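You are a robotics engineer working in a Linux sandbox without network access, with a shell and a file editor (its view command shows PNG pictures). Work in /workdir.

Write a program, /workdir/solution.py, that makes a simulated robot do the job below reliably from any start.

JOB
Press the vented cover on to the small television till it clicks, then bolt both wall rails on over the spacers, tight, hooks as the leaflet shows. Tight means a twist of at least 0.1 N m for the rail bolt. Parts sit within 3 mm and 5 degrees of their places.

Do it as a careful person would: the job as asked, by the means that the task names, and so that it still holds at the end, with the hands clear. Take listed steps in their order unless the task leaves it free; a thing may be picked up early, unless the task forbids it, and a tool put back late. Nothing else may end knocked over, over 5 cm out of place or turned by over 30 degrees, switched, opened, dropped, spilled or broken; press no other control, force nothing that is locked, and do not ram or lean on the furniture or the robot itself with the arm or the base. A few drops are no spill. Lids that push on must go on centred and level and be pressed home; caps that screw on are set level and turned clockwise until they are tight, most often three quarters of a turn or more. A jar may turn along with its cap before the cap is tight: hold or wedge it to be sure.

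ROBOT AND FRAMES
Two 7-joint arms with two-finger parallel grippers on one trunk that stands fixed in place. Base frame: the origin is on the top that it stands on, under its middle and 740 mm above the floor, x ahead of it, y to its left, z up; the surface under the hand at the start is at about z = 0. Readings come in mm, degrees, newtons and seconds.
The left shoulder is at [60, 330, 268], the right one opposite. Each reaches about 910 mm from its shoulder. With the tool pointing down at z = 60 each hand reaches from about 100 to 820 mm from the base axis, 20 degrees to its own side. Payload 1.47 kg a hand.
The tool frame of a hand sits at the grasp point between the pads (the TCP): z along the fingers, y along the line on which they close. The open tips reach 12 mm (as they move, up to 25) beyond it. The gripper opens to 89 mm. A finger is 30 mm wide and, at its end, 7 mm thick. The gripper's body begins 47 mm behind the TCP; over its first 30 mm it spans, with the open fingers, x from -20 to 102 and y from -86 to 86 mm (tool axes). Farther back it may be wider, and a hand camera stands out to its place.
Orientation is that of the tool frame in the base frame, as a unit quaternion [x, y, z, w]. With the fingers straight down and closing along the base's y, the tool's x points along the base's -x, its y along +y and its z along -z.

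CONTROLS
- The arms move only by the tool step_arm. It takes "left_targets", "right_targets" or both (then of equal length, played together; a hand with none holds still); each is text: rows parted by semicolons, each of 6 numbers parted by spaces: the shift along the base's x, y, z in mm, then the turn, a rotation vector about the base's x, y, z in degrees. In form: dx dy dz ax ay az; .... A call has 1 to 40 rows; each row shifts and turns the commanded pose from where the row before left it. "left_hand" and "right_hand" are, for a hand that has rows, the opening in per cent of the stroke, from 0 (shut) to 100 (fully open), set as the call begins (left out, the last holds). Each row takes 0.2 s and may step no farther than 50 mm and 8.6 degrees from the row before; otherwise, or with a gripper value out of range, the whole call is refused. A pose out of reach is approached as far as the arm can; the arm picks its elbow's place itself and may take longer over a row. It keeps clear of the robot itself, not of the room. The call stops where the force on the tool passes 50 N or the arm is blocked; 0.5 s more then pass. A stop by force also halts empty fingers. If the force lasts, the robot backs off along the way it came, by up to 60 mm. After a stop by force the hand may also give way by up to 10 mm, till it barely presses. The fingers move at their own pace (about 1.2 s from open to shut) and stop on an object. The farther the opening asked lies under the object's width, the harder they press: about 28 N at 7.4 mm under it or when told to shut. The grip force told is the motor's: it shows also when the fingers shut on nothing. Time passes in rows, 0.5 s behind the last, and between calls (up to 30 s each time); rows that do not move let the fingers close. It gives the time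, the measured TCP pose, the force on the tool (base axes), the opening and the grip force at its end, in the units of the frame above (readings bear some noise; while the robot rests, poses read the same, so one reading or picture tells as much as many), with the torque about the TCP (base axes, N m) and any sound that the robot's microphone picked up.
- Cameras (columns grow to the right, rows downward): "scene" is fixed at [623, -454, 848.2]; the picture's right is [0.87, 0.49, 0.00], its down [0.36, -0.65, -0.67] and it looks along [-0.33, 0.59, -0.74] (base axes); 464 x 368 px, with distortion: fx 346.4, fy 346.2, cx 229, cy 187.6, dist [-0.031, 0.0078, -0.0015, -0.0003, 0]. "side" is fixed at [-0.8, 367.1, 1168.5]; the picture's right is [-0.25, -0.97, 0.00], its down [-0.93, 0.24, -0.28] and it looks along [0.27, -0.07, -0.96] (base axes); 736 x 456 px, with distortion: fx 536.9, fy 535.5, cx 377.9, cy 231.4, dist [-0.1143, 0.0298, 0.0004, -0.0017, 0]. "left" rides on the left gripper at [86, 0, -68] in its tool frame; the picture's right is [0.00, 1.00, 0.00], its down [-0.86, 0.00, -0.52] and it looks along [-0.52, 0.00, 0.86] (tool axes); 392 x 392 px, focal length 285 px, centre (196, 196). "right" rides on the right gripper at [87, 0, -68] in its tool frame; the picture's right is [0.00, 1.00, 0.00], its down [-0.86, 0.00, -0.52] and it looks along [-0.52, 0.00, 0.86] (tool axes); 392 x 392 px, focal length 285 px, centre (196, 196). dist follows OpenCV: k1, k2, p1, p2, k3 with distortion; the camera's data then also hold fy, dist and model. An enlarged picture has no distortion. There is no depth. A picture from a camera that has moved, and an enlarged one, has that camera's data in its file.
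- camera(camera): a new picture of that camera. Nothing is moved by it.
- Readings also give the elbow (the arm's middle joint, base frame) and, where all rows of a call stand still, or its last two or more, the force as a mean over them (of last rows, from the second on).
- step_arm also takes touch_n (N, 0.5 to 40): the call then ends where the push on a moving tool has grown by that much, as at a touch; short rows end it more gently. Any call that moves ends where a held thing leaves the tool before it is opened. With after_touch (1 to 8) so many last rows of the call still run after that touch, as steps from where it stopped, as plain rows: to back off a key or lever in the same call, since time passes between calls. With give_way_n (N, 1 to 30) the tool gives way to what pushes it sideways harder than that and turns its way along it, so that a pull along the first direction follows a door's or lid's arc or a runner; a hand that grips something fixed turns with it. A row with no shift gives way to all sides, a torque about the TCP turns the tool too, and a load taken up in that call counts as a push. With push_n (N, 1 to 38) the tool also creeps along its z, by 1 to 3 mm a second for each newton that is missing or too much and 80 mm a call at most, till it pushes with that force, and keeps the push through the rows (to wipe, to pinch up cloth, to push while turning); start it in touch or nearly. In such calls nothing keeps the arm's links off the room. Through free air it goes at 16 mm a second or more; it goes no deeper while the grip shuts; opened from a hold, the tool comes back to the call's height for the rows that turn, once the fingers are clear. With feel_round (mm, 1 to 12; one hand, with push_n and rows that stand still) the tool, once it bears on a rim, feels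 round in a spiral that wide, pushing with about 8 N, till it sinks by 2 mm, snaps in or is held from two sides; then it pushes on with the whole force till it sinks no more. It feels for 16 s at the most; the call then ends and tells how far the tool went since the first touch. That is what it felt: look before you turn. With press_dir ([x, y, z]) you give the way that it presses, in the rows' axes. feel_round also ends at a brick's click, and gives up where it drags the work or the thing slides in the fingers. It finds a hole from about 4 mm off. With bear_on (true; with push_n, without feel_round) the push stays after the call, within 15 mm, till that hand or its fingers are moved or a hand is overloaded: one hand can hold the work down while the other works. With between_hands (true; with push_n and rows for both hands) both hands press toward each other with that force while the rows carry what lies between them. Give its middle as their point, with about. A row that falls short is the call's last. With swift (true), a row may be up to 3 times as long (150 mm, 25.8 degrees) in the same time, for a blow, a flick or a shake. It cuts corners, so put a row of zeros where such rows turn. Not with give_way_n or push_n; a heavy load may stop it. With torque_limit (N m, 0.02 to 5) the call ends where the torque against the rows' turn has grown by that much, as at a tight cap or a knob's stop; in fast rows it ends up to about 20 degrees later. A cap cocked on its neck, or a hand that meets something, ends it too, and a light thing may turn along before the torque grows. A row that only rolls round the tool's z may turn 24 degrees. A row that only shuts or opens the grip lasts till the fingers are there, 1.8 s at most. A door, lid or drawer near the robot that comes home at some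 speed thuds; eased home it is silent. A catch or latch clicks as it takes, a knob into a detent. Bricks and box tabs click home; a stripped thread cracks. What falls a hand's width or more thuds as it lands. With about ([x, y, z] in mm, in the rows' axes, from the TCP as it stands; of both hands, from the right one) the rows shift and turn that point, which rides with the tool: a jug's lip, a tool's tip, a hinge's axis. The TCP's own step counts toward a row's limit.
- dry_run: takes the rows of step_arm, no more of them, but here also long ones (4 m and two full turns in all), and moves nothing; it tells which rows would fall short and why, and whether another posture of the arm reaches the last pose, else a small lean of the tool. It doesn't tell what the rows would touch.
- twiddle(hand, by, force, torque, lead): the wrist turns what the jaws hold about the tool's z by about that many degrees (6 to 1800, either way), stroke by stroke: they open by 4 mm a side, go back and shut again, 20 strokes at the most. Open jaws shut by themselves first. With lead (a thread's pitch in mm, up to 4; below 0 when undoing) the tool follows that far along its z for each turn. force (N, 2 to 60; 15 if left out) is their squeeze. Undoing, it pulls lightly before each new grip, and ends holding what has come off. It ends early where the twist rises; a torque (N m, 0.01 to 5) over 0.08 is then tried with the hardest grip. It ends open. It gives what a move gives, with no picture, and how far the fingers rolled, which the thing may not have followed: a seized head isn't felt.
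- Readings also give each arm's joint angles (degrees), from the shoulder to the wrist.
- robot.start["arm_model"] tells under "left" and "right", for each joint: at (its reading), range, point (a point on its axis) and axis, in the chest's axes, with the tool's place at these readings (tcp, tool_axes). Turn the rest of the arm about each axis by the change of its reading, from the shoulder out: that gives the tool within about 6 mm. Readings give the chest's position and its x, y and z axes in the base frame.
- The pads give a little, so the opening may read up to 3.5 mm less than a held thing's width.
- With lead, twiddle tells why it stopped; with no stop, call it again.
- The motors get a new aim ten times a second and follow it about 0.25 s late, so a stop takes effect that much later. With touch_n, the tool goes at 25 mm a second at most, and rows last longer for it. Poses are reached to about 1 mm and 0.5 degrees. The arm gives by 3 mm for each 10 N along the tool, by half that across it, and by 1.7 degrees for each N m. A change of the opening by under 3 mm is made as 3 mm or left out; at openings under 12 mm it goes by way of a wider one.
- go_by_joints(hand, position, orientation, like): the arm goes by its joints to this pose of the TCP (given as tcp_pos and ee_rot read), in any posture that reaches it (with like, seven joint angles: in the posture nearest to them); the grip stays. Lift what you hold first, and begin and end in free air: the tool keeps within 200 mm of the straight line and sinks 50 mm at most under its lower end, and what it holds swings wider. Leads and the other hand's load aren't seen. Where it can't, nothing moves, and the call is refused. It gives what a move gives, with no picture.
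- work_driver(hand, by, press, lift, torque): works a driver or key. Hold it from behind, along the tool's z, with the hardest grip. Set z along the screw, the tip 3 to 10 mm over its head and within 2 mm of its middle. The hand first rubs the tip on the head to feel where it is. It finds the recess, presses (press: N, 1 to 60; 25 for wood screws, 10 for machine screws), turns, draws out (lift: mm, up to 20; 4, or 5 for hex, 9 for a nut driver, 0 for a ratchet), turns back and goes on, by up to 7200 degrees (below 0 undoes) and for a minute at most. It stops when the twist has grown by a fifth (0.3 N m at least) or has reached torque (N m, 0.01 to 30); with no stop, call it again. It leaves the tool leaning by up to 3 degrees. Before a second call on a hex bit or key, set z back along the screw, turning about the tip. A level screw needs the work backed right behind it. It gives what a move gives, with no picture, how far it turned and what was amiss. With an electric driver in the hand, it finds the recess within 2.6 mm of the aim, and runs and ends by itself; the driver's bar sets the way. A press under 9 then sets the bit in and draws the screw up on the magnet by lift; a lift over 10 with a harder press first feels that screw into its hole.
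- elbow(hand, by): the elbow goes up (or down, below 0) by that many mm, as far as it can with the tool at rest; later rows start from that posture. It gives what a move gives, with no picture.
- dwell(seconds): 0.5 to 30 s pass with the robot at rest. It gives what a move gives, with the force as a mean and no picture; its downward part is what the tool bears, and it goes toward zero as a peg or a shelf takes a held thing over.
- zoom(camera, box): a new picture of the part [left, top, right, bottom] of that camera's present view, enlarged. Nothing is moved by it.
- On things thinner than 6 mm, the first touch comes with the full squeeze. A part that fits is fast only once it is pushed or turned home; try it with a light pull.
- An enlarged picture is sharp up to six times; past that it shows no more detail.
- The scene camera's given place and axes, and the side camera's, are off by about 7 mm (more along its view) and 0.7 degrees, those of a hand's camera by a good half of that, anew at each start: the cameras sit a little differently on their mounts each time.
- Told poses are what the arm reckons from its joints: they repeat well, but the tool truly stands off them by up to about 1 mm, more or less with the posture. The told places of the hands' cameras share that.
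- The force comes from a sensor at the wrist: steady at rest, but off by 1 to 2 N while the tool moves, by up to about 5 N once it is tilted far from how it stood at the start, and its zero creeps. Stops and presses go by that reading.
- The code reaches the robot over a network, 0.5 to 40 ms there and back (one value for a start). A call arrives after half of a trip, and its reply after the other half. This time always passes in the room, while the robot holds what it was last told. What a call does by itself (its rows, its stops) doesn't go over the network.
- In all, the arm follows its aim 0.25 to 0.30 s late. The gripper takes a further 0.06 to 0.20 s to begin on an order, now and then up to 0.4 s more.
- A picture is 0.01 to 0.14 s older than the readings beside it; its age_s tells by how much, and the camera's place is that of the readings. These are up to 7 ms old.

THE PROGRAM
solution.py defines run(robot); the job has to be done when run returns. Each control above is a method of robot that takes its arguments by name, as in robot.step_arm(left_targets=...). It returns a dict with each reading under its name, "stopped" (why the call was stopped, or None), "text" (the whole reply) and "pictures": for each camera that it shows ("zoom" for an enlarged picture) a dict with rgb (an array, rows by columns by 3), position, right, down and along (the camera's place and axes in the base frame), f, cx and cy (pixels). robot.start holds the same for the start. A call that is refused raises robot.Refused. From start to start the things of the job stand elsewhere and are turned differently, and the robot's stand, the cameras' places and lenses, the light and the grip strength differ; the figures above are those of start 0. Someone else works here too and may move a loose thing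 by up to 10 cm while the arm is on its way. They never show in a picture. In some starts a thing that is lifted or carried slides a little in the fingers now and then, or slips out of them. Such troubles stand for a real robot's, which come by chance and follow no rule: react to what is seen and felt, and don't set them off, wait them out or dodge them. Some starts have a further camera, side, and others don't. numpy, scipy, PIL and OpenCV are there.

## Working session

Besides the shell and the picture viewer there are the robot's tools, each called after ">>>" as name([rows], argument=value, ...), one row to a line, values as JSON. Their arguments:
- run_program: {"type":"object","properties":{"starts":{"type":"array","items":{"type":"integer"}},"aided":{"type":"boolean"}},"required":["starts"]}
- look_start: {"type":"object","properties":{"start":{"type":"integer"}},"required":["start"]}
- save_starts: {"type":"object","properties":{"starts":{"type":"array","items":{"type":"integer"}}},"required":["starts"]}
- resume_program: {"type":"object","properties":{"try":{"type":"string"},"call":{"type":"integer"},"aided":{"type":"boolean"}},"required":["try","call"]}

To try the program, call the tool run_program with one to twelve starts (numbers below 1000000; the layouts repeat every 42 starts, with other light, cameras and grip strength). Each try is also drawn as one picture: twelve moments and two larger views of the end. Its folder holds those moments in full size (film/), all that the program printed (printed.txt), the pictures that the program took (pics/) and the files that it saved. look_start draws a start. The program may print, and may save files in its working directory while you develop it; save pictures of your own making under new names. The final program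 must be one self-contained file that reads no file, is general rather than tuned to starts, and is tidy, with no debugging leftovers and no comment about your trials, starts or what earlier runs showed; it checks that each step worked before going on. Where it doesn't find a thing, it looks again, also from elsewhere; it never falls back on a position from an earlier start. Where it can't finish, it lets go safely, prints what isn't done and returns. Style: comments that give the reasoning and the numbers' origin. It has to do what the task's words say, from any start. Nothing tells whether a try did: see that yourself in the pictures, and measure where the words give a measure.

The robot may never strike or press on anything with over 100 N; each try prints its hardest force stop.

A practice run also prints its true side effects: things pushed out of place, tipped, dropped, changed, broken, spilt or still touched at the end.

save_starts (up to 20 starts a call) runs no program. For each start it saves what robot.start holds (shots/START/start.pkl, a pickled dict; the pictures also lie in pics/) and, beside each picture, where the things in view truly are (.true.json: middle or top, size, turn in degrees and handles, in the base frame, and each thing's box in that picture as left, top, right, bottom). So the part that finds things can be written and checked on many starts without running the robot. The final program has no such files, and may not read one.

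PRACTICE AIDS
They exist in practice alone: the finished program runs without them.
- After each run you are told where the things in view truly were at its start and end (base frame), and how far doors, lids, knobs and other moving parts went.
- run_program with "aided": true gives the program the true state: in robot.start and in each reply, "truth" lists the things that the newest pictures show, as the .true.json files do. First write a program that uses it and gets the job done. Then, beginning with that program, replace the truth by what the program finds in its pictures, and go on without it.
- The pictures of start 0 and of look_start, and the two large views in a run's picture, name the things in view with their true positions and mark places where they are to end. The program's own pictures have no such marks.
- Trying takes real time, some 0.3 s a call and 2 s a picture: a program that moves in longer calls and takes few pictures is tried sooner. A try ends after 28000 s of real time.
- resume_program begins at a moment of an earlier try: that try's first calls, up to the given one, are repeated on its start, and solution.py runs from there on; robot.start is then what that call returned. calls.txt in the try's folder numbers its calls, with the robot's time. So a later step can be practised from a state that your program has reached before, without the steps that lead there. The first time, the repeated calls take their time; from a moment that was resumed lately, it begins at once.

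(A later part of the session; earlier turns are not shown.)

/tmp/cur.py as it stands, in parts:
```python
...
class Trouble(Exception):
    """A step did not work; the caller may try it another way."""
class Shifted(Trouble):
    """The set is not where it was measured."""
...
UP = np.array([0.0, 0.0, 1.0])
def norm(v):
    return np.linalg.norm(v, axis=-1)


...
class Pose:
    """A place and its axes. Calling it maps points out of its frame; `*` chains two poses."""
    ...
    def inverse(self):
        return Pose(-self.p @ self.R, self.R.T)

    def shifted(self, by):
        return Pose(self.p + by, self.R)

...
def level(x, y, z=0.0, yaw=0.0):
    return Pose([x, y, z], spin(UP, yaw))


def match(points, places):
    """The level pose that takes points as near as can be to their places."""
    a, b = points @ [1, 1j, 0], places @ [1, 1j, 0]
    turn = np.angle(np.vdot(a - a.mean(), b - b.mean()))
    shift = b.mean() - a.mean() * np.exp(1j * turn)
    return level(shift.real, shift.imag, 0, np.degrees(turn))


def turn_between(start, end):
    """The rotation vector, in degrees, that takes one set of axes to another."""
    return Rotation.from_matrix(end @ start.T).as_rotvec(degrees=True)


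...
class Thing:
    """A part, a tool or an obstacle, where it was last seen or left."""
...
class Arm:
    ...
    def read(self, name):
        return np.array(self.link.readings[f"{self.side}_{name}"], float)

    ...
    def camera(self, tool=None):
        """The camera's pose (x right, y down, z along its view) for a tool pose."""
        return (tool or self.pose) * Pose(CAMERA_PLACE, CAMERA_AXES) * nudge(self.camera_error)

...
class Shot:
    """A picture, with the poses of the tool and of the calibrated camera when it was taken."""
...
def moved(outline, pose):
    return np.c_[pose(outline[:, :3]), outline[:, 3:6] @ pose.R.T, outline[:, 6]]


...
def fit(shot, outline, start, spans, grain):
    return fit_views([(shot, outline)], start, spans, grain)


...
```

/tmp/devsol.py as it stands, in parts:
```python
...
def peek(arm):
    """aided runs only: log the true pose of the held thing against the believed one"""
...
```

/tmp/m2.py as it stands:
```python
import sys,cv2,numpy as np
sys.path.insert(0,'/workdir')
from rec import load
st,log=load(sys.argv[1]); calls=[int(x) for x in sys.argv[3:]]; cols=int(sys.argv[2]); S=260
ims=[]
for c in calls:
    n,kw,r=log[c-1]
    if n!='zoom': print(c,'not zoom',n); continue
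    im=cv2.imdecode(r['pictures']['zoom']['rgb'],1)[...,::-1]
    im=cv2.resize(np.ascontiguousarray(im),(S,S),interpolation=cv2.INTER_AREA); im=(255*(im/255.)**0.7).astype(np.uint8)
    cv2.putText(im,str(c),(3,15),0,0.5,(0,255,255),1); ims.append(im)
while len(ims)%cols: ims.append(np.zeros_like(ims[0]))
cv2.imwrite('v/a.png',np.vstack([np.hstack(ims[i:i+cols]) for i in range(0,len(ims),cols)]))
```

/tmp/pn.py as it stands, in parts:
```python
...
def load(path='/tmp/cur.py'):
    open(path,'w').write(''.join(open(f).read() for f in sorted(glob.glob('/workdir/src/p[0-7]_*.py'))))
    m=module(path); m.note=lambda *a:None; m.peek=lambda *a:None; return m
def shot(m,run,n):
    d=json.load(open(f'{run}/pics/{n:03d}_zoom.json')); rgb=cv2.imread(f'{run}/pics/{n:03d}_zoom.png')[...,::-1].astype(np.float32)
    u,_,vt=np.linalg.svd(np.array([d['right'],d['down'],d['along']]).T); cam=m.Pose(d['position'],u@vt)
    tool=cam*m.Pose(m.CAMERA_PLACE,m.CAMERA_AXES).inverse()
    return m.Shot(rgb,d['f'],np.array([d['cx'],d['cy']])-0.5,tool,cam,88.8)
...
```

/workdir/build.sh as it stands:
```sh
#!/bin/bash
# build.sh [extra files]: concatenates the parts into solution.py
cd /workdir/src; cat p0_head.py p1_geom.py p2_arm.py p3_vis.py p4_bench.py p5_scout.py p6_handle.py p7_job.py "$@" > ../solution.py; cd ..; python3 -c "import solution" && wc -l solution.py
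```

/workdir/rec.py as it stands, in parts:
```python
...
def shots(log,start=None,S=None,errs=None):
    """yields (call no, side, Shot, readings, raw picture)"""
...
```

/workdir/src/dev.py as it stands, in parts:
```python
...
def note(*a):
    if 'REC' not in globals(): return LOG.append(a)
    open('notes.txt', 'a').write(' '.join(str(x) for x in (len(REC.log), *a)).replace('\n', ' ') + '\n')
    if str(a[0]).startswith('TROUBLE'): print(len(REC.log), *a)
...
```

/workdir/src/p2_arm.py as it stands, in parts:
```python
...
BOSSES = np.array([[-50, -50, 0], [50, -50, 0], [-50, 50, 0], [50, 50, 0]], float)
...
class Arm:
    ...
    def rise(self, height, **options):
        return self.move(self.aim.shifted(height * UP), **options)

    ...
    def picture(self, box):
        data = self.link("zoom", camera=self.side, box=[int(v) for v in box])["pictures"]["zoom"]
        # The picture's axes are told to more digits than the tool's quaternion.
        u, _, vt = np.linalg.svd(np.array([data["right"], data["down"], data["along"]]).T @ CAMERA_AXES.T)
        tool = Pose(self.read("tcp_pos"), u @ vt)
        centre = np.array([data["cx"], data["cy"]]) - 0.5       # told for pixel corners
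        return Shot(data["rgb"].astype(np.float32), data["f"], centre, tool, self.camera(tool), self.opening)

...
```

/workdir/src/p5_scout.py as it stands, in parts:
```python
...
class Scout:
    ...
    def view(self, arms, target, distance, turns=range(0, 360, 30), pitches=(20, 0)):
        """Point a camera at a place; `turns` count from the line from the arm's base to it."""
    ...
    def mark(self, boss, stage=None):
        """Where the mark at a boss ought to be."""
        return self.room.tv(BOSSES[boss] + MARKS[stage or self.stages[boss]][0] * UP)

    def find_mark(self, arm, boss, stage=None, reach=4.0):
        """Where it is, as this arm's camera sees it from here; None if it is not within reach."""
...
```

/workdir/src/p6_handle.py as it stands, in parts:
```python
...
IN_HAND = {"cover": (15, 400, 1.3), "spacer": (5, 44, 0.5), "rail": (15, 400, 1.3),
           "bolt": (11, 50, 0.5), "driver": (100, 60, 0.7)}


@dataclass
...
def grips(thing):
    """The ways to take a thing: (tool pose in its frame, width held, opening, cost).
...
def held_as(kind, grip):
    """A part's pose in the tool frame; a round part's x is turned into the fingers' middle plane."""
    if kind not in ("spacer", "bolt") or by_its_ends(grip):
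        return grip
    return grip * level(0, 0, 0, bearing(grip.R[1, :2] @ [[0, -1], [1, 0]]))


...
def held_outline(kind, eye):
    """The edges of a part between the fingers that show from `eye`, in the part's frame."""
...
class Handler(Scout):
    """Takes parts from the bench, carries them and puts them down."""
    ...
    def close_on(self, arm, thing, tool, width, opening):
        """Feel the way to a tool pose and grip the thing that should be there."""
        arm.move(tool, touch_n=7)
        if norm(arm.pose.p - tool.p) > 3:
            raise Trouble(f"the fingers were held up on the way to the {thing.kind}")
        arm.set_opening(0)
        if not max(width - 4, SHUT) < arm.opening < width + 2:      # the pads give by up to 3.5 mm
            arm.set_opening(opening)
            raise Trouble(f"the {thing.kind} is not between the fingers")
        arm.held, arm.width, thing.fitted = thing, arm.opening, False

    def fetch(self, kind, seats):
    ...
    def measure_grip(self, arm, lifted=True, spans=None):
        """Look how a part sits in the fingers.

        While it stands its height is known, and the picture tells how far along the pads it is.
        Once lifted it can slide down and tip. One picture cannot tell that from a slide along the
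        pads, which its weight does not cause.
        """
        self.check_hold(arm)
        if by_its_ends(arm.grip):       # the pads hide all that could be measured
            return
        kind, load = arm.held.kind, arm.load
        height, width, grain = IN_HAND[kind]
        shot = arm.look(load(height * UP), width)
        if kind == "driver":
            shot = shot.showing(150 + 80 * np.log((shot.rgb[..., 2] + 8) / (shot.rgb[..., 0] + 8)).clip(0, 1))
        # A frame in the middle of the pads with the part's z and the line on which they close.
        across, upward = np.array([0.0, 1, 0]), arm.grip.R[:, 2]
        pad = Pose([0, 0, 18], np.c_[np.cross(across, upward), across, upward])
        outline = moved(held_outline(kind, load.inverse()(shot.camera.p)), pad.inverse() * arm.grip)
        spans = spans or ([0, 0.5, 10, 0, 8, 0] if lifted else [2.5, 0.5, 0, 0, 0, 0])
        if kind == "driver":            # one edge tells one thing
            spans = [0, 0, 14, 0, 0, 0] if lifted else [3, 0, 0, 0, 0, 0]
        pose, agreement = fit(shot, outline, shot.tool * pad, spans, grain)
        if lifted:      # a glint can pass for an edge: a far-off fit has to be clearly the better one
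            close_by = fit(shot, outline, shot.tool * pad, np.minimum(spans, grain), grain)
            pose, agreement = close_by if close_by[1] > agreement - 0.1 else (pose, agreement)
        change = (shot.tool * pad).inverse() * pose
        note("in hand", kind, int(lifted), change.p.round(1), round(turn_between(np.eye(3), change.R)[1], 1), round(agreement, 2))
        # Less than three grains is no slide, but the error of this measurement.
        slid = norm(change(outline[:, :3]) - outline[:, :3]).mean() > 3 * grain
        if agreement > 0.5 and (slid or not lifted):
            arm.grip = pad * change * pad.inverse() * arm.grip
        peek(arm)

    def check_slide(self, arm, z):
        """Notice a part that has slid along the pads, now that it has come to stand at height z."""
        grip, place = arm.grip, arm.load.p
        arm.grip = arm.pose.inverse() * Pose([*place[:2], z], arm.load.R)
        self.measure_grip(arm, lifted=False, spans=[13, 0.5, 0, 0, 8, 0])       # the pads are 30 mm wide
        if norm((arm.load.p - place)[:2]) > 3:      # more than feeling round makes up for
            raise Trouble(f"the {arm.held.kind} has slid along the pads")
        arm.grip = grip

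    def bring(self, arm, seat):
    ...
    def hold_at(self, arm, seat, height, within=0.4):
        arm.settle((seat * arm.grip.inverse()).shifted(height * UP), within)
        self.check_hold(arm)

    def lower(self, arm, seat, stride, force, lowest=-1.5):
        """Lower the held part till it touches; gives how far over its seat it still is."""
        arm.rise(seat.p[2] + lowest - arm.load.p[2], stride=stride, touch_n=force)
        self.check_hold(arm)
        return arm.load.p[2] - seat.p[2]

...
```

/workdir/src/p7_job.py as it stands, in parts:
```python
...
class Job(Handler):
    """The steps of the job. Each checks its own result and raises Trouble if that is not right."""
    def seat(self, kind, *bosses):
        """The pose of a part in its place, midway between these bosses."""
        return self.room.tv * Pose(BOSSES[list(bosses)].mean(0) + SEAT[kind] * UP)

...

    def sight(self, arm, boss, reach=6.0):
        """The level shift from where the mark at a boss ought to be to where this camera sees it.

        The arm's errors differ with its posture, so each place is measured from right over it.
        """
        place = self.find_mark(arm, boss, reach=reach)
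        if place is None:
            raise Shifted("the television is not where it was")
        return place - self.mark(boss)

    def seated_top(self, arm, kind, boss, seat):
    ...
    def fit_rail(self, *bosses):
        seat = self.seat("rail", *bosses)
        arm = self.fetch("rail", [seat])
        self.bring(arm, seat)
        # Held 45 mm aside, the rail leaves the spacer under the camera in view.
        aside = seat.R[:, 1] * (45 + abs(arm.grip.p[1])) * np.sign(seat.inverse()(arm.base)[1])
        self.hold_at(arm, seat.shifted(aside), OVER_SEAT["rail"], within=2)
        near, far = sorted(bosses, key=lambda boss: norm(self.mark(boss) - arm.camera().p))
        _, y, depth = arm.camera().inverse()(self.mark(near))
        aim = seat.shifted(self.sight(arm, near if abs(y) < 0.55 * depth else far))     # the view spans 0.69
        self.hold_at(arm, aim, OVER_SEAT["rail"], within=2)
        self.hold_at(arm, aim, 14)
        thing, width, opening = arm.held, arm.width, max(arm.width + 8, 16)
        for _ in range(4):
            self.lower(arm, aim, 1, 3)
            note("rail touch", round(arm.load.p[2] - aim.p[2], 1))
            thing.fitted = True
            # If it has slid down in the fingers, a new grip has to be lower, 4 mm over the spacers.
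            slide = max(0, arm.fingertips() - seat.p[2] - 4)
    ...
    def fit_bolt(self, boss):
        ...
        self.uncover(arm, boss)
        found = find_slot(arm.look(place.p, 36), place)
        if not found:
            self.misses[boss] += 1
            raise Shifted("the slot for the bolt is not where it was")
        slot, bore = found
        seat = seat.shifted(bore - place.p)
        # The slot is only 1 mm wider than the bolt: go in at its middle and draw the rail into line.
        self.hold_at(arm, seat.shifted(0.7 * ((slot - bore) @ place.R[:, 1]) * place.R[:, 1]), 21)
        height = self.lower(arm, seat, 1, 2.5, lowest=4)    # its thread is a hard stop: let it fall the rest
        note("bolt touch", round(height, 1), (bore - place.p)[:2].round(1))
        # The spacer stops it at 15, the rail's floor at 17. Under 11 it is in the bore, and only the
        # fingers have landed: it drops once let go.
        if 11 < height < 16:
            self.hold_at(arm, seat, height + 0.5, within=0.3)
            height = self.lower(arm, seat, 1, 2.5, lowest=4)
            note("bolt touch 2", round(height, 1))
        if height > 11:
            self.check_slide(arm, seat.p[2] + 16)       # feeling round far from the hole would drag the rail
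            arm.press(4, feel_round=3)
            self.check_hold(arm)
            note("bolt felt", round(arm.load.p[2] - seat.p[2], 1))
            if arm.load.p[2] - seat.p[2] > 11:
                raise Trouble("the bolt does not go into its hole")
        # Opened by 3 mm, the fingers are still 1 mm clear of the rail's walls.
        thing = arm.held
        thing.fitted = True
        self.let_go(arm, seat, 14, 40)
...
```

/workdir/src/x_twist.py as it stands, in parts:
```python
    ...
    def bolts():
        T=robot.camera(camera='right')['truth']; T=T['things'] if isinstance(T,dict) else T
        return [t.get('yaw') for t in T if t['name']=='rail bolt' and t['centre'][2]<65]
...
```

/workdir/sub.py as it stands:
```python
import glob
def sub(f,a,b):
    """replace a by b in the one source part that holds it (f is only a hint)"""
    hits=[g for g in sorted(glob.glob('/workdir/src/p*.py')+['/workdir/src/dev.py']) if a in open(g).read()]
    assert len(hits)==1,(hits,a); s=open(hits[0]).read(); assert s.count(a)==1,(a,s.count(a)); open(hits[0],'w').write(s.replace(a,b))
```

```bash
cd /workdir && cat > /tmp/t3.py <<'E'
import sys,glob,re,pickle; sys.path.insert(0,'/tmp'); sys.path.insert(0,'/workdir')
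import pn, rec, numpy as np
from multiprocessing import Pool
m=pn.load()
def one(run):
    out=[]
    try: st,log=rec.load(run)
    except Exception: return out
    L=open(run+'/notes.txt').read().split('\n'); errs={}
    for l in L:
        k=re.match(r'\d+ cal (\w+) .*err (\[.*?\])',l)
        if k: errs[k.group(1)]=np.array(eval(k.group(2)))
    want={}
    for i,l in enumerate(L):
        k=re.match(r'(\d+) in hand bolt 0 \[(.*)\] (\S+) (\S+)',l)
        if k and 'grip bolt' in L[i-1]:
            seq=[];off=0;ok=False
            for x in L[i+1:i+10]:
                j=re.match(r'(\d+) in hand bolt 1',x)
                if j: seq.append((int(j.group(1)),x))
                j=re.match(r'\d+ TROUBLE-OFF (\S+)',x)
                if j: off=float(j.group(1))
                if 'bolt touch' in x: ok=True;touch=x; break
                if 'TROUBLE ' in x: break
            if ok: want[int(k.group(1))]=(float(k.group(2).split()[0]),seq,off,touch)
    need=set(want)|{c for v in want.values() for c,_ in v[1]}
    log2=[(n if (n!='zoom' or i+1 in need) else 'x',kw,r) for i,(n,kw,r) in enumerate(log)]
    S={i:s for i,side,s,rd,d in rec.shots(log2,st,m,errs)}
    th=m.Thing('bolt',m.Pose([0,0,0]))
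    G=[m.held_as('bolt',t.inverse()) for t,_,_,_ in m.grips(th)][:9]
    for c,(dx,seq,off,touch) in want.items():
        up=S[c].tool.R.T@m.UP
        grip=max(G,key=lambda g:g.R[:,2]@up)
        across, upward = np.array([0.0, 1, 0]), grip.R[:, 2]
        pad = m.Pose([0, 0, 18], np.c_[np.cross(across, upward), across, upward])
        grip=pad*m.Pose([dx,0,0])*pad.inverse()*grip
        for cc,x in seq:
            s=S[cc]; s.rgb=s.rgb.astype(np.uint8)
            out.append(dict(run=run,call=cc,shot=vars(s)|dict(tool=(s.tool.p,s.tool.R),camera=(s.camera.p,s.camera.R)),grip=(grip.p,grip.R),off=off,note=x,touch=touch,first=cc==seq[0][0]))
    return out
runs=sorted(glob.glob('runs/05[1-7]*')+glob.glob('runs/066*')+['runs/025_start129','runs/031_start197','runs/020_start110'])
with Pool(4) as p: D=sum(p.map(one,runs),[])
pickle.dump(D,open('/tmp/bolts.pkl','wb')); print(len(D))
E
nproc; time python3 /tmp/t3.py
cat > /tmp/t4.py <<'E'
import sys,pickle; sys.path.insert(0,'/tmp')
import pn, numpy as np
from multiprocessing import Pool
m=pn.load()
D=pickle.load(open('/tmp/bolts.pkl','rb'))
def ev(d):
    v=dict(d['shot']); v['tool']=m.Pose(*v['tool']); v['camera']=m.Pose(*v['camera']); v['rgb']=v['rgb'].astype(np.float32); s=m.Shot(**v)
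    grip=m.Pose(*d['grip']); load=s.tool*grip
    across, upward = np.array([0.0, 1, 0]), grip.R[:, 2]
    pad = m.Pose([0, 0, 18], np.c_[np.cross(across, upward), across, upward])
    outline = m.moved(m.held_outline('bolt', load.inverse()(s.camera.p)), pad.inverse() * grip)
    r=[]
    for spans in ([.5,.5,.5,0,.5,0],[0,.5,10,0,8,0],[12,.5,10,0,8,0]):
        pose,a=m.fit(s,outline,s.tool*pad,spans,0.5)
        ch=(s.tool*pad).inverse()*pose
        tip=(pad.inverse()*grip).p
        r.append((*(ch(tip)-tip)[[0,2]],m.turn_between(np.eye(3),ch.R)[1],a))
    return np.array(r)
with Pool(4) as p: R=p.map(ev,D)
pickle.dump(R,open('/tmp/boltsR.pkl','wb'))
N=np.array([r for d,r in zip(D,R) if not d['off']])
for k in range(3): print(k,'x',np.percentile(N[:,k,0],[1,5,25,50,75,95,99]).round(1),'z',np.percentile(N[:,k,1],[1,5,25,50,75,95,99]).round(1),'agree',np.percentile(N[:,k,3],[1,5,25,50]).round(2))
for d,r in zip(D,R):
    if d['off'] or abs(r[1,1])>2 or r[0,3]<0.5: print(d['run'][5:],d['call'],d['off'],[tuple(np.round(x,k).item() for x,k in zip(q,(1,1,0,2))) for q in r],d['touch'][4:22])
E
time python3 /tmp/t4.py
```

```text
2
442
0 x [-1.5 -0.8 -0.   0.3  0.5  1.2  1.9] z [-1.7 -1.1 -0.5 -0.2  0.1  0.6  2.9] agree [0.55 0.73 0.82 0.93]
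1 x [-1.4 -0.3  0.   0.1  0.3  0.5  1. ] z [-1.5 -0.8 -0.4 -0.   0.3  1.1  6.7] agree [0.59 0.7  0.82 0.93]
2 x [-2.2 -1.2 -0.1  0.4  0.9  3.4  6.4] z [-7.8 -3.2 -0.9 -0.3  0.2  2.2  6.3] agree [0.61 0.7  0.82 0.91]
025_start129 318 0 [(0.6, -0.2, -2.0, 0.41), (-0.2, 6.5, 0.0, 0.96), (-0.5, 6.9, 0.0, 0.98)] bolt touch 13.8 [ 
031_start197 264 0 [(0.8, 0.2, -0.0, 0.41), (0.1, 6.8, -0.0, 0.93), (0.6, 6.2, 0.0, 0.95)] bolt touch 8.5 [0.
051_start337 279 0 [(0.2, -0.5, 0.0, 0.88), (-3.0, 4.1, 5.0, 0.57), (-3.3, 6.3, 5.0, 0.64)] bolt touch -0.4 [0
051_start340 300 0 [(-1.0, -0.3, 2.0, 0.36), (-2.0, -3.8, 5.0, 0.75), (-0.2, -6.5, 6.0, 0.75)] bolt touch 12.1 [-
051_start343 261 0 [(0.8, -2.8, -0.0, 0.93), (0.3, -2.2, -1.0, 0.93), (0.9, -3.0, -0.0, 0.95)] bolt touch 0.1 [0.
051_start343 264 0 [(-0.2, -0.1, 0.0, 0.3), (-1.0, 1.5, 2.0, 0.36), (-1.8, 20.1, -14.0, 0.77)] bolt touch 0.1 [0.
053_start350 336 0 [(-0.0, -0.6, -1.0, 0.79), (-1.7, 3.7, 3.0, 0.68), (-1.8, 5.4, 3.0, 0.66)] bolt touch 1.0 [-0
053_start358 256 0 [(-0.6, -0.9, -0.0, 0.89), (1.0, -2.3, -2.0, 0.68), (3.1, -4.3, 3.0, 0.82)] bolt touch 2.0 [-0
054_start370 343 0 [(-0.0, -1.0, 1.0, 0.75), (-0.9, 8.7, 1.0, 0.59), (-0.6, 5.1, 2.0, 0.61)] bolt touch 2.4 [-0
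054_start370 346 0 [(-0.2, -0.7, 2.0, 0.68), (-1.0, 8.7, 2.0, 0.54), (-1.0, 8.1, 2.0, 0.59)] bolt touch 2.4 [-0
057_start385 278 0 [(1.3, 0.1, -1.0, 0.52), (4.3, 9.5, -10.0, 0.7), (3.4, 10.0, 1.0, 0.9)] bolt touch 1.8 [-0
057_start386 344 0 [(-2.1, 3.1, -1.0, 0.84), (0.1, -2.0, -0.0, 0.75), (-3.2, 5.9, -1.0, 0.8)] bolt touch 2.8 [-0
057_start392 270 0 [(-0.9, 5.7, -0.0, 0.79), (-0.3, 2.9, 1.0, 0.75), (-1.0, 6.2, -0.0, 0.8)] bolt touch 1.2 [-0
057_start392 297 0 [(0.4, -0.4, 1.0, 0.8), (-0.1, 12.4, 0.0, 0.54), (0.4, -1.1, 1.0, 0.8)] bolt touch 2.0 [0.
066_start430 286 7.9 [(0.8, 0.2, 0.0, 0.34), (2.8, 6.1, -6.0, 0.59), (9.0, -1.4, -1.0, 0.8)] bolt touch 21.6 [0
066_start430 290 7.9 [(-0.0, -0.1, 0.0, 0.34), (3.9, 4.9, -9.0, 0.7), (8.2, -0.9, -0.0, 0.75)] bolt touch 21.6 [0
066_start430 315 -9.9 [(0.2, -0.0, -0.0, 0.32), (-4.1, -10.0, 9.0, 0.61), (-9.2, -1.5, 0.0, 0.8)] bolt touch 8.6 [-0
066_start430 318 -9.9 [(-0.6, 0.0, -2.0, 0.48), (-3.8, -10.3, 9.0, 0.7), (-9.2, -1.3, -0.0, 0.82)] bolt touch 8.6 [-0
066_start432 280 -8.4 [(-1.6, 1.5, 0.0, 0.39), (-1.7, -9.4, 4.0, 0.75), (-6.9, -2.9, -0.0, 0.88)] bolt touch 9.4 [ 0
066_start432 283 -8.4 [(-0.4, -1.4, 0.0, 0.38), (-1.7, -9.2, 4.0, 0.73), (-7.0, -2.7, 0.0, 1.0)] bolt touch 9.4 [ 0
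066_start433 528 5.7 [(-1.0, -0.1, 2.0, 0.36), (1.1, 5.3, -3.0, 0.71), (5.6, -0.5, -0.0, 0.96)] bolt touch 22.6 [ 
066_start433 531 5.7 [(-0.2, 0.1, 0.0, 0.3), (1.1, 5.3, -2.0, 0.75), (5.6, -0.6, -0.0, 1.0)] bolt touch 22.6 [ 
066_start433 568 -4.3 [(-0.4, 0.8, 1.0, 0.62), (-0.9, -5.0, 2.0, 0.77), (-4.5, 0.4, -0.0, 0.95)] bolt touch 9.7 [ 0
066_start433 571 -4.3 [(-1.5, 0.3, -0.0, 0.46), (-0.8, -5.1, 2.0, 0.8), (-4.3, 0.1, 0.0, 1.0)] bolt touch 9.7 [ 0
real	0m6.092s
user	0m6.131s
sys	0m2.532s

real	4m2.539s
user	7m40.225s
sys	0m5.142s
```

```bash
cd /workdir && python3 /tmp/m2.py runs/066_start433 4 221 224 226 254 281 237 238 239; awk '$1>=440 && $1<=520' runs/066_start433/notes.txt | cut -c1-150 | grep -v "ring \|slot " | head -40; grep -l "fit_rail.*television is not" runs/0[3-6]*/notes.txt
```

```text
441 in hand rail 1 [0.  0.1 0. ] -0.1 1.0
443 mark 1 spacer None
443 TROUBLE fit_rail (0, 1) the television is not where it was
452 mark 0 spacer [-0.9  0. ]
453 mark 1 spacer [-0.7  1.3]
454 mark 2 rail None
455 mark 3 rail None
455 again 2 [-0.4 -1.8  0. ] 0.0
461 mark 0 spacer [-0.5  1.2]
462 mark 1 spacer [-0.4  2.6]
463 mark 2 rail None
464 mark 3 rail [0.2 1.6]
464 again 3 [-0.1 -2.2  0. ] 0.0
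467 in hand rail 1 [0.  0.1 0. ] -0.1 1.0
474 bore 0.0 0.96
474 measure rail 0.96 [-0.4  0.2  0. ]
477 bore 0.0 0.94
477 measure rail 0.94 [0.3 0.7 0. ]
482 grip rail right 34.0 [ 0.3 -0.3 -0.3] 10
484 in hand rail 1 [ 0.   0.1 -0.2] -0.2 1.0
487 in hand rail 1 [ 0.   0.2 -0.2] -0.3 0.98
489 mark 1 spacer [-0.1  0.4]
496 rail touch 0.5
500 rail error (array([-0.1,  1.5]), -0.49)
510 rail touch 0.2
514 rail error (array([0.3, 0.3]), 0.28)
518 bore 0.0 0.74
518 measure bolt 0.74 [-0.2  1.1  0. ]
runs/034_start219/notes.txt
runs/034_start220/notes.txt
runs/042_start313/notes.txt
runs/051_start334/notes.txt
runs/066_start433/notes.txt
```

View /workdir/v/a.png

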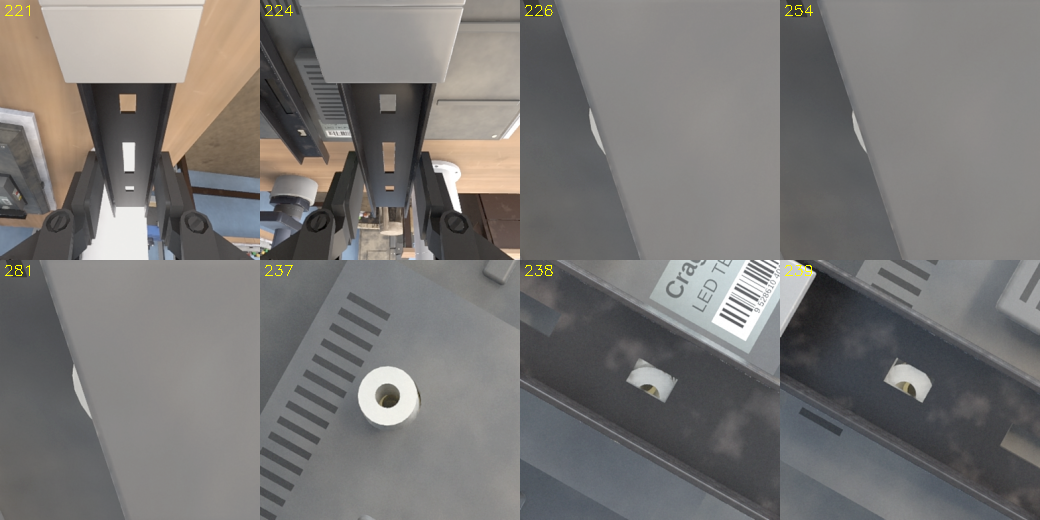

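```bash
cd /workdir && grep -n "self.held" src/p2_arm.py | head -5; cat > /tmp/e.py <<'E'
from sub import sub
sub('', '''        Once lifted it can slide down and tip. One picture cannot tell that from a slide along the
        pads, which its weight does not cause.
        """
''', '''        Once lifted it is most likely to slide down and tip. A slide along the pads would look the
        same but for the part's size in the picture.
        """
''')
sub('', '''            close_by = fit(shot, outline, shot.tool * pad, np.minimum(spans, grain), grain)
            pose, agreement = close_by if close_by[1] > agreement - 0.1 else (pose, agreement)
''', '''            close_by = fit(shot, outline, shot.tool * pad, np.minimum(spans, grain), grain)
            if close_by[1] > agreement - 0.1:
                pose, agreement = close_by
            elif arm.held.small:
                anywhere = fit(shot, outline, shot.tool * pad, [ALONG_PADS, *spans[1:]], grain)
                pose, agreement = anywhere if anywhere[1] > agreement + 0.1 else (pose, agreement)
''')
sub('', '''            arm.grip = pad * change * pad.inverse() * arm.grip
        peek(arm)
''', '''            arm.grip, arm.slid = pad * change * pad.inverse() * arm.grip, lifted
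        peek(arm)
''')
sub('', '''    def check_slide(self, arm, z):
        """Notice a part that has slid along the pads, now that it has come to stand at height z."""
        grip, place = arm.grip, arm.load.p
        arm.grip = arm.pose.inverse() * Pose([*place[:2], z], arm.load.R)
        self.measure_grip(arm, lifted=False, spans=[13, 0.5, 0, 0, 8, 0])       # the pads are 30 mm wide
        if norm((arm.load.p - place)[:2]) > 3:      # more than feeling round makes up for
            raise Trouble(f"the {arm.held.kind} has slid along the pads")
        arm.grip = grip
''', '''    def measure_standing(self, arm, z):
        """Measure a small part's grip anew, now that it has come to stand on something at height z."""
        arm.grip = arm.pose.inverse() * Pose([*arm.load.p[:2], z], arm.load.R)
        self.measure_grip(arm, lifted=False, spans=[ALONG_PADS, 0.5, 0, 0, 8, 0])
''')
sub('', '''           "bolt": (11, 50, 0.5), "driver": (100, 60, 0.7)}
''', '''           "bolt": (11, 50, 0.5), "driver": (100, 60, 0.7)}
ALONG_PADS = 13.0       # how far a small part can slide along pads 30 mm wide and still be held
''')
sub('', '''        arm.held, arm.width, thing.fitted = thing, arm.opening, False
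''', '''        arm.held, arm.width, arm.slid, thing.fitted = thing, arm.opening, False, False
''')
sub('', '''        self.hold_at(arm, seat.shifted(0.7 * ((slot - bore) @ place.R[:, 1]) * place.R[:, 1]), 21)
''', '''        over_slot = seat.shifted(0.7 * ((slot - bore) @ place.R[:, 1]) * place.R[:, 1])
        if arm.slid:    # stand it on the rail's floor, which is whole from 6 to 30 mm inward of the hole
            floor = over_slot.shifted(17 * UP - 18 * np.sign(BOSSES[boss, 0]) * place.R[:, 0])
            self.hold_at(arm, floor, 14)
            self.lower(arm, floor, 1, 2.5, lowest=-12)
            self.measure_standing(arm, floor.p[2])
            arm.rise(6, stride=2)
        self.hold_at(arm, over_slot, 21)
''')
sub('', '''            self.check_slide(arm, seat.p[2] + 16)       # feeling round far from the hole would drag the rail
''', '''            grip, tip = arm.grip, arm.load.p
            self.measure_standing(arm, seat.p[2] + 16)
            if norm((arm.load.p - tip)[:2]) > 3:    # feeling round so far from the hole would drag the rail
                raise Trouble("the bolt has slid along the pads")
            arm.grip = grip
''')
sub('', '''    def sight(self, arm, boss, reach=6.0):
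        """The level shift from where the mark at a boss ought to be to where this camera sees it.

        The arm's errors differ with its posture, so each place is measured from right over it.
        """
        place = self.find_mark(arm, boss, reach=reach)
        if place is None:
            raise Shifted("the television is not where it was")
        return place - self.mark(boss)
''', '''    def sight(self, arm, *bosses, reach=6.0):
        """The level shift from where the first mark that shows ought to be to where this camera sees it.

        The arm's errors differ with its posture, so each place is measured from right over it.
        """
        for boss in bosses:
            if (place := self.find_mark(arm, boss, reach=reach)) is not None:
                return place - self.mark(boss)
        raise Shifted("the television is not where it was")
''')
sub('', '''        # Held 45 mm aside, the rail leaves the spacer under the camera in view.
''', '''        # Held 45 mm aside, the rail leaves the spacer under the camera in view, unless the hand leans.
''')
sub('', '''        aim = seat.shifted(self.sight(arm, near if abs(y) < 0.55 * depth else far))     # the view spans 0.69
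''', '''        in_view = [near, far] if abs(y) < 0.55 * depth else [far]       # the view spans 0.69
        aim = seat.shifted(self.sight(arm, *in_view))
''')
E
PYTHONPATH=/workdir python3 /tmp/e.py; sed -n '/^class Arm/,/def read/p' src/p2_arm.py; grep -n "^BOSSES" src/*.py
```

```text
131:        self.held = None                # the thing in the fingers
179:        if self.held and not snug:
180:            corners = self.grip(self.held.points())
183:        prisms = self.room.prisms([self.held, *ignore]) + self.other.column()
346:        self.held = None
class Arm:
    """One arm with its hand and camera: what it may touch, its moves and its pictures."""

    def __init__(self, link, side, room):
        self.link, self.side, self.room = link, side, room
        self.chain = Chain(link.robot.start, side)
        self.base = self.chain.shoulder * [1, 1, 0]
        self.other = None
        self.aim = self.pose            # the commanded pose, from which rows count
        self.camera_error = np.zeros(6)
        self.held = None                # the thing in the fingers
        self.grip = None                # and its pose in the tool frame
        self.width = None               # the opening with which it was taken
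        self.home = None                # and where it was taken from
        self.parked = False

    def read(self, name):
src/p2_arm.py:17:BOSSES = np.array([[-50, -50, 0], [50, -50, 0], [-50, 50, 0], [50, 50, 0]], float)
```

```bash
cd /workdir && cat > /tmp/e.py <<'E'
from sub import sub
sub('', '''        self.width = None               # the opening with which it was taken
''', '''        self.slid = False               # whether that has changed since its height was last known
        self.width = None               # the opening with which it was taken
''')
E
PYTHONPATH=/workdir python3 /tmp/e.py
cat > src/x_slide.py <<'E'


# ===== development only: hold small parts off-centre without knowing it; lay the left rail off its spacers
import random
_take, _close, _mg, _sight, _err, _ms = Handler.take, Handler.close_on, Handler.measure_grip, Job.sight, Job.rail_error, Handler.measure_standing
ONCE = set()
def once(key):
    new = key not in ONCE; ONCE.add(key); return new
def take(self, grasp):
    kind = grasp.thing.kind
    k = sum(s == kind for s in self.stages)
    self.off = 0
    if grasp.thing.small and not grasp.thing.toppled and k in ((0, 1, 3) if kind == 'bolt' else (0, 2)) and once((kind, k)):
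        lean = grasp.tool.inverse().p[0]
        self.off = random.choice([-1, 1]) * random.uniform(4, 10)
        if abs(grasp.tool.R[2, 0]) > 0.2: self.off = 0; ONCE.discard((kind, k))
    off = self.off
    try: _take(self, grasp)
    finally: self.off = 0
    if off:
        arm = grasp.arm
        true = arm.grip.p.round(1)
        arm.grip = Pose(arm.grip.p + [off, 0, 0], arm.grip.R)
        note('TROUBLE-OFF', kind, round(off, 1), true)
def close_on(self, arm, thing, tool, width, opening):
    if thing.small and self.off: tool = tool * level(self.off, 0)
    return _close(self, arm, thing, tool, width, opening)
def sight(self, arm, *bosses, reach=6.0):
    s = _sight(self, arm, *bosses, reach=reach)
    if arm.held and arm.held.kind == 'rail' and bosses[0] > 1 and once('rail off'):
        d = self.room.tv.R @ [random.uniform(-4, 4), random.choice([-1, 1]) * random.uniform(4, 5.5), 0]
        note('TROUBLE-RAIL OFF', d.round(1)); return s + d
    return s
def rail_error(self, arm, bosses):
    return level(0, 0) if bosses[0] > 1 and once('rail err') else _err(self, arm, bosses)
def measure_standing(self, arm, z):
    before = arm.grip.p.round(1)
    _ms(self, arm, z)
    note('TROUBLE-standing', before, arm.grip.p.round(1))
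Handler.take, Handler.close_on, Job.sight, Job.rail_error, Handler.measure_standing = take, close_on, sight, rail_error, measure_standing
E
./build.sh dev.py x_slide.py
```

```text
2387 solution.py
```

>>> run_program(starts=[430,432,433,434])

```text
start 430: the program ran to its end; ended at 775 s after 588 calls; force stops 0; side effects: none; picture: runs/067_start430/film.png
truly, at the start (base frame, mm): rail spacer middle [463.0, 583.0, 7.0], turned 12.0 degrees; rail spacer middle [401.0, 553.0, 7.0], turned -19.0 degrees; rail spacer middle [454.0, 484.0, 7.0], turned -145.0 degrees; rail spacer middle [336.0, 624.0, 7.0], turned -59.0 degrees; short wall rail middle [359.0, -184.0, 13.0], turned -93.0 degrees; short wall rail middle [290.0, -254.0, 13.0], turned 81.0 degrees; vented cover middle [244.0, 469.0, 19.0], turned -65.0 degrees; rail bolt middle [447.0, -294.0, 13.0], turned 82.0 degrees; rail bolt middle [478.0, -360.0, 13.0], turned 40.0 degrees; rail bolt middle [146.0, -218.0, 13.0], turned 50.0 degrees; rail bolt middle [84.0, -100.0, 13.0], turned -63.0 degrees; electric cross screwdriver middle [555.0, -205.0, 159.0], turned -106.0 degrees; way bar (green end pushed in: it drives in; red: o middle [551.0, -204.0, 108.0], slid to 5.0 (shut -5.0, open 5.0); leaflet middle [631.0, 110.0, 133.0], turned -90.0 degrees; electric cross screwdriver shaft middle [556.0, -205.0, 55.0], turned to 0.0 degrees (shut 0.0, open 360.0); cross screwdriver middle [567.0, 467.0, 15.0], turned -74.0 degrees
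truly, at the end (base frame, mm): rail spacer middle [300.0, 61.0, 62.0], turned -93.0 degrees; rail spacer middle [300.0, 162.0, 62.0], turned -80.0 degrees; rail spacer middle [400.0, 60.0, 62.0], turned 110.0 degrees; rail spacer middle [400.0, 161.0, 62.0], turned -163.0 degrees; short wall rail middle [350.0, 161.0, 82.0], turned -90.0 degrees; short wall rail middle [351.0, 60.0, 82.0], turned -90.0 degrees; vented cover middle [350.0, 111.0, 56.0], turned -90.0 degrees; coin middle [170.0, 892.0, 209.0], turned -90.0 degrees; coin middle [120.0, 902.0, 209.0], turned -90.0 degrees
truly, parts that move: way bar (green end pushed in: it drives in; red: o slides from -5 (shut) to 5 (open) mm: 5 at the start, 5 to 5 on the way, 5 at the end; electric cross screwdriver shaft turns from 0 (shut) to 360 (open) degrees: 0 at the start, -7719.7 to 0 on the way, -7719.7 at the end
113 TROUBLE-OFF spacer -8.0 [ 8.3  0.2 31.7]
163 TROUBLE-OFF spacer 9.0 [-9.3  0.2 30.8]
215 TROUBLE-RAIL OFF [-1.9 -4.9  0. ]
267 TROUBLE-OFF bolt -8.2 [ 9.5 -0.2 43.3]
279 TROUBLE-standing [ 9.4 -0.2 43.3] [ 9.3 -0.2 43.4]
299 TROUBLE-OFF bolt 7.1 [-6.  -0.1 43.8]
306 TROUBLE-standing [-7.1 -0.  44.9] [-6.3 -0.1 43.9]
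333 TROUBLE fit_bolt (2,) the slot for the bolt is not where it was
364 TROUBLE fit_bolt (2,) the slot for the bolt is not where it was
394 TROUBLE fit_bolt (2,) the slot for the bolt is not where it was
430 TROUBLE fit_bolt (2,) the rail is not where it was
514 TROUBLE-OFF bolt 7.3 [-15.8  -0.1  45.1]
525 TROUBLE-standing [-10.3   0.1  38.4] [-16.2  -0.1  45.5]
Done: the cover is on and both rails are bolted tight.
calls 588 cpu 90

start 432: the program ran to its end; ended at 793 s after 614 calls; force stops 0; side effects: none; picture: runs/067_start432/film.png
truly, at the start (base frame, mm): rail spacer middle [461.0, 411.0, 7.0], turned 1.0 degrees; rail spacer middle [448.0, 492.0, 7.0], turned 174.0 degrees; rail spacer middle [288.0, 644.0, 7.0], turned -115.0 degrees; rail spacer middle [412.0, 514.0, 7.0], turned -115.0 degrees; short wall rail middle [322.0, -173.0, 13.0], turned -88.0 degrees; short wall rail middle [300.0, -259.0, 13.0], turned 86.0 degrees; vented cover middle [293.0, 471.0, 19.0], turned -174.0 degrees; rail bolt middle [433.0, -240.0, 13.0], turned 65.0 degrees; rail bolt middle [244.0, -403.0, 13.0], turned 113.0 degrees; rail bolt middle [177.0, -26.0, 13.0], turned -148.0 degrees; rail bolt middle [232.0, -353.0, 13.0], turned 116.0 degrees; electric cross screwdriver middle [509.0, -221.0, 159.0], turned -95.0 degrees; small television middle [357.0, 110.0, 33.0], turned -90.0 degrees; way bar (green end pushed in: it drives in; red: o middle [504.0, -220.0, 108.0], slid to 5.0 (shut -5.0, open 5.0); leaflet middle [631.0, 110.0, 133.0], turned -90.0 degrees; cross screwdriver middle [534.0, 494.0, 15.0], turned -83.0 degrees
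truly, at the end (base frame, mm): rail spacer middle [301.0, 160.0, 62.0], turned 1.0 degrees; rail spacer middle [301.0, 60.0, 62.0], turned 99.0 degrees; rail spacer middle [400.0, 160.0, 62.0], turned 155.0 degrees; rail spacer middle [400.0, 61.0, 62.0], turned -145.0 degrees; short wall rail middle [351.0, 159.0, 82.0], turned -90.0 degrees; short wall rail middle [351.0, 60.0, 82.0], turned -90.0 degrees; vented cover middle [350.0, 110.0, 56.0], turned -90.0 degrees; rail bolt middle [300.0, 160.0, 62.0], turned -46.0 degrees; rail bolt middle [300.0, 60.0, 62.0], turned 55.0 degrees; rail bolt middle [400.0, 160.0, 62.0], turned -163.0 degrees; rail bolt middle [400.0, 60.0, 62.0], turned 46.0 degrees
truly, parts that move: way bar (green end pushed in: it drives in; red: o slides from -5 (shut) to 5 (open) mm: 5 at the start, 5 to 5 on the way, 5 at the end; electric cross screwdriver shaft turns from 0 (shut) to 360 (open) degrees: 0 at the start, -7580.5 to 0 on the way, -7580.5 at the end
98 TROUBLE-OFF spacer 9.1 [-8.6 -0.  30.8]
149 TROUBLE-OFF spacer -4.1 [ 4.3 -0.1 31.2]
204 TROUBLE-RAIL OFF [ 3.9 -4.1  0. ]
253 TROUBLE-OFF bolt -7.6 [17.1  0.2 44.9]
260 TROUBLE-standing [15.9  0.1 46.6] [16.8  0.2 44.9]
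268 TROUBLE-standing [16.8  0.2 44.9] [16.5  0.2 45.4]
319 TROUBLE fit_bolt (2,) the slot for the bolt is not where it was
342 TROUBLE fit_bolt (2,) the slot for the bolt is not where it was
364 TROUBLE fit_bolt (2,) the slot for the bolt is not where it was
402 TROUBLE fit_bolt (2,) the hand has no room at the rail
431 TROUBLE fit_bolt (2,) the rail's slots are not over the spacers
489 TROUBLE-standing [ 4.2  1.1 37.2] [ 3.   1.1 27.5]
494 TROUBLE-standing [ 3.   1.1 27.5] [ 7.1  1.  28.2]
494 TROUBLE fit_bolt (2,) the bolt has slid along the pads
545 TROUBLE-OFF bolt -6.1 [ 6.5  0.1 43.3]
553 TROUBLE-standing [ 5.6  0.2 44.4] [ 6.3  0.2 43.3]
Done: the cover is on and both rails are bolted tight.
calls 614 cpu 53

start 433: the program ran to its end; ended at 834 s after 639 calls; force stops 0; side effects: none; picture: runs/067_start433/film.png
truly, at the start (base frame, mm): rail spacer middle [435.0, 286.0, 7.0], turned -32.0 degrees; rail spacer middle [181.0, 79.0, 7.0], turned 59.0 degrees; rail spacer middle [415.0, 94.0, 7.0], turned 151.0 degrees; rail spacer middle [301.0, 88.0, 7.0], turned 1.0 degrees; short wall rail middle [332.0, -477.0, 13.0], turned -89.0 degrees; short wall rail middle [80.0, -507.0, 13.0], turned -167.0 degrees; vented cover middle [280.0, 246.0, 19.0], turned -128.0 degrees; rail bolt middle [427.0, -528.0, 13.0], turned 42.0 degrees; rail bolt middle [478.0, -484.0, 13.0], turned -119.0 degrees; rail bolt middle [481.0, -565.0, 13.0], turned -53.0 degrees; rail bolt middle [469.0, -605.0, 13.0], turned -139.0 degrees; cross screwdriver middle [547.0, 159.0, 15.0], turned -81.0 degrees; electric cross screwdriver middle [555.0, -490.0, 159.0], turned -75.0 degrees; small television middle [357.0, -190.0, 33.0], turned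 -90.0 degrees; leaflet middle [631.0, -190.0, 133.0], turned -90.0 degrees; way bar (green end pushed in: it drives in; red: o middle [550.0, -492.0, 108.0], slid to 5.0 (shut -5.0, open 5.0)
truly, at the end (base frame, mm): rail spacer middle [401.0, -240.0, 62.0], turned -2.0 degrees; rail spacer middle [400.0, -141.0, 62.0], turned 18.0 degrees; rail spacer middle [300.0, -241.0, 62.0], turned 60.0 degrees; rail spacer middle [300.0, -141.0, 62.0], turned -29.0 degrees; short wall rail middle [350.0, -140.0, 82.0], turned -90.0 degrees; short wall rail middle [351.0, -241.0, 82.0], turned -90.0 degrees; vented cover middle [350.0, -190.0, 56.0], turned -90.0 degrees; rail bolt middle [300.0, -140.0, 62.0], turned -127.0 degrees; rail bolt middle [400.0, -140.0, 62.0], turned -12.0 degrees; rail bolt middle [400.0, -240.0, 62.0], turned -4.0 degrees; rail bolt middle [300.0, -240.0, 62.0], turned -153.0 degrees; coin middle [170.0, 592.0, 209.0], turned -90.0 degrees
truly, parts that move: way bar (green end pushed in: it drives in; red: o slides from -5 (shut) to 5 (open) mm: 5 at the start, 5 to 5 on the way, 5 at the end; electric cross screwdriver shaft turns from 0 (shut) to 360 (open) degrees: 0 at the start, -7759.1 to 0 on the way, -7759.1 at the end
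105 TROUBLE-OFF spacer -7.7 [ 7.8  0.2 30.9]
115 TROUBLE fit_spacer (0,) the spacer had slid too far up the fingers
189 TROUBLE-OFF spacer -8.4 [ 8.6  0.2 30.9]
210 TROUBLE fit_spacer (3,) the spacer has been moved
256 TROUBLE-RAIL OFF [-0.9  4.3  0. ]
310 TROUBLE-OFF bolt 8.5 [-8.6 -0.2 43.4]
317 TROUBLE-standing [-8.1 -0.1 42.8] [-8.2 -0.2 42.9]
338 TROUBLE-OFF bolt -8.4 [ 9.  -0.2 43.1]
349 TROUBLE-standing [ 9.2 -0.2 42.8] [ 9.  -0.2 42.9]
379 TROUBLE fit_bolt (2,) the slot for the bolt is not where it was
408 TROUBLE fit_bolt (2,) the slot for the bolt is not where it was
436 TROUBLE fit_bolt (2,) the slot for the bolt is not where it was
471 TROUBLE fit_bolt (2,) the rail is not where it was
570 TROUBLE-OFF bolt 4.6 [ 5.1 -0.1 44.5]
577 TROUBLE-standing [ 5.5 -0.1 44. ] [ 5.1 -0.2 44.6]
Done: the cover is on and both rails are bolted tight.
calls 639 cpu 96

start 434: the program ran to its end; ended at 728 s after 553 calls; force stops 0; side effects: none; picture: runs/067_start434/film.png
truly, at the start (base frame, mm): rail spacer middle [431.0, 581.0, 7.0], turned -37.0 degrees; rail spacer middle [424.0, 435.0, 7.0], turned 98.0 degrees; rail spacer middle [456.0, 673.0, 7.0], turned 22.0 degrees; rail spacer middle [60.0, 224.0, 7.0], turned -85.0 degrees; short wall rail middle [310.0, -187.0, 13.0], turned -91.0 degrees; short wall rail middle [385.0, -360.0, 13.0], turned 106.0 degrees; vented cover middle [210.0, 524.0, 19.0], turned -107.0 degrees; rail bolt middle [109.0, -125.0, 13.0], turned 136.0 degrees; rail bolt middle [281.0, -250.0, 13.0], turned -112.0 degrees; rail bolt middle [158.0, -265.0, 13.0], turned 170.0 degrees; rail bolt middle [187.0, -270.0, 13.0], turned -61.0 degrees; small television middle [307.0, 110.0, 33.0], turned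 -90.0 degrees; leaflet middle [581.0, 110.0, 133.0], turned -90.0 degrees; electric cross screwdriver middle [468.0, -214.0, 159.0], turned -85.0 degrees; cross screwdriver middle [538.0, 463.0, 15.0], turned -100.0 degrees; tool block middle [469.0, -214.0, 35.0], turned -85.0 degrees
truly, at the end (base frame, mm): rail spacer middle [351.0, 59.0, 62.0], turned -82.0 degrees; rail spacer middle [250.0, 160.0, 62.0], turned 7.0 degrees; rail spacer middle [250.0, 59.0, 62.0], turned -68.0 degrees; rail spacer middle [350.0, 159.0, 62.0], turned -25.0 degrees; short wall rail middle [300.0, 60.0, 82.0], turned -90.0 degrees; short wall rail middle [299.0, 159.0, 82.0], turned -91.0 degrees; vented cover middle [300.0, 109.0, 56.0], turned -90.0 degrees; rail bolt middle [350.0, 159.0, 62.0], turned -17.0 degrees; rail bolt middle [250.0, 59.0, 62.0], turned -170.0 degrees; rail bolt middle [250.0, 159.0, 62.0], turned 180.0 degrees; rail bolt middle [350.0, 59.0, 62.0], turned -99.0 degrees; coin middle [120.0, 892.0, 209.0], turned -90.0 degrees; coin middle [70.0, 902.0, 209.0], turned -90.0 degrees
truly, parts that move: way bar (green end pushed in: it drives in; red: o slides from -5 (shut) to 5 (open) mm: 5 at the start, 5 to 5 on the way, 5 at the end; electric cross screwdriver shaft turns from 0 (shut) to 360 (open) degrees: 0 at the start, -7643.1 to 0 on the way, -7643.1 at the end
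96 TROUBLE-OFF spacer 7.7 [-7.4  0.2 30.7]
145 TROUBLE-OFF spacer 8.8 [-9.3  0.2 31.2]
201 TROUBLE-RAIL OFF [ 3.8 -5.   0. ]
248 TROUBLE-OFF bolt 4.8 [-13.2  -0.1  45.1]
256 TROUBLE-standing [-12.8  -0.1  44.7] [-13.5  -0.   45.4]
310 TROUBLE fit_bolt (2,) the slot for the bolt is not where it was
343 TROUBLE fit_bolt (2,) the slot for the bolt is not where it was
375 TROUBLE fit_bolt (2,) the slot for the bolt is not where it was
421 TROUBLE fit_bolt (2,) the fingers were held up on the way to the rail
482 TROUBLE-OFF bolt 8.4 [ 1.8 -0.1 44.3]
490 TROUBLE-standing [ 1.3 -0.  44.6] [ 1.2 -0.  44.7]
497 TROUBLE-standing [ 1.2 -0.  44.7] [ 0.4 -0.1 43.1]
Done: the cover is on and both rails are bolted tight.
calls 553 cpu 51
```

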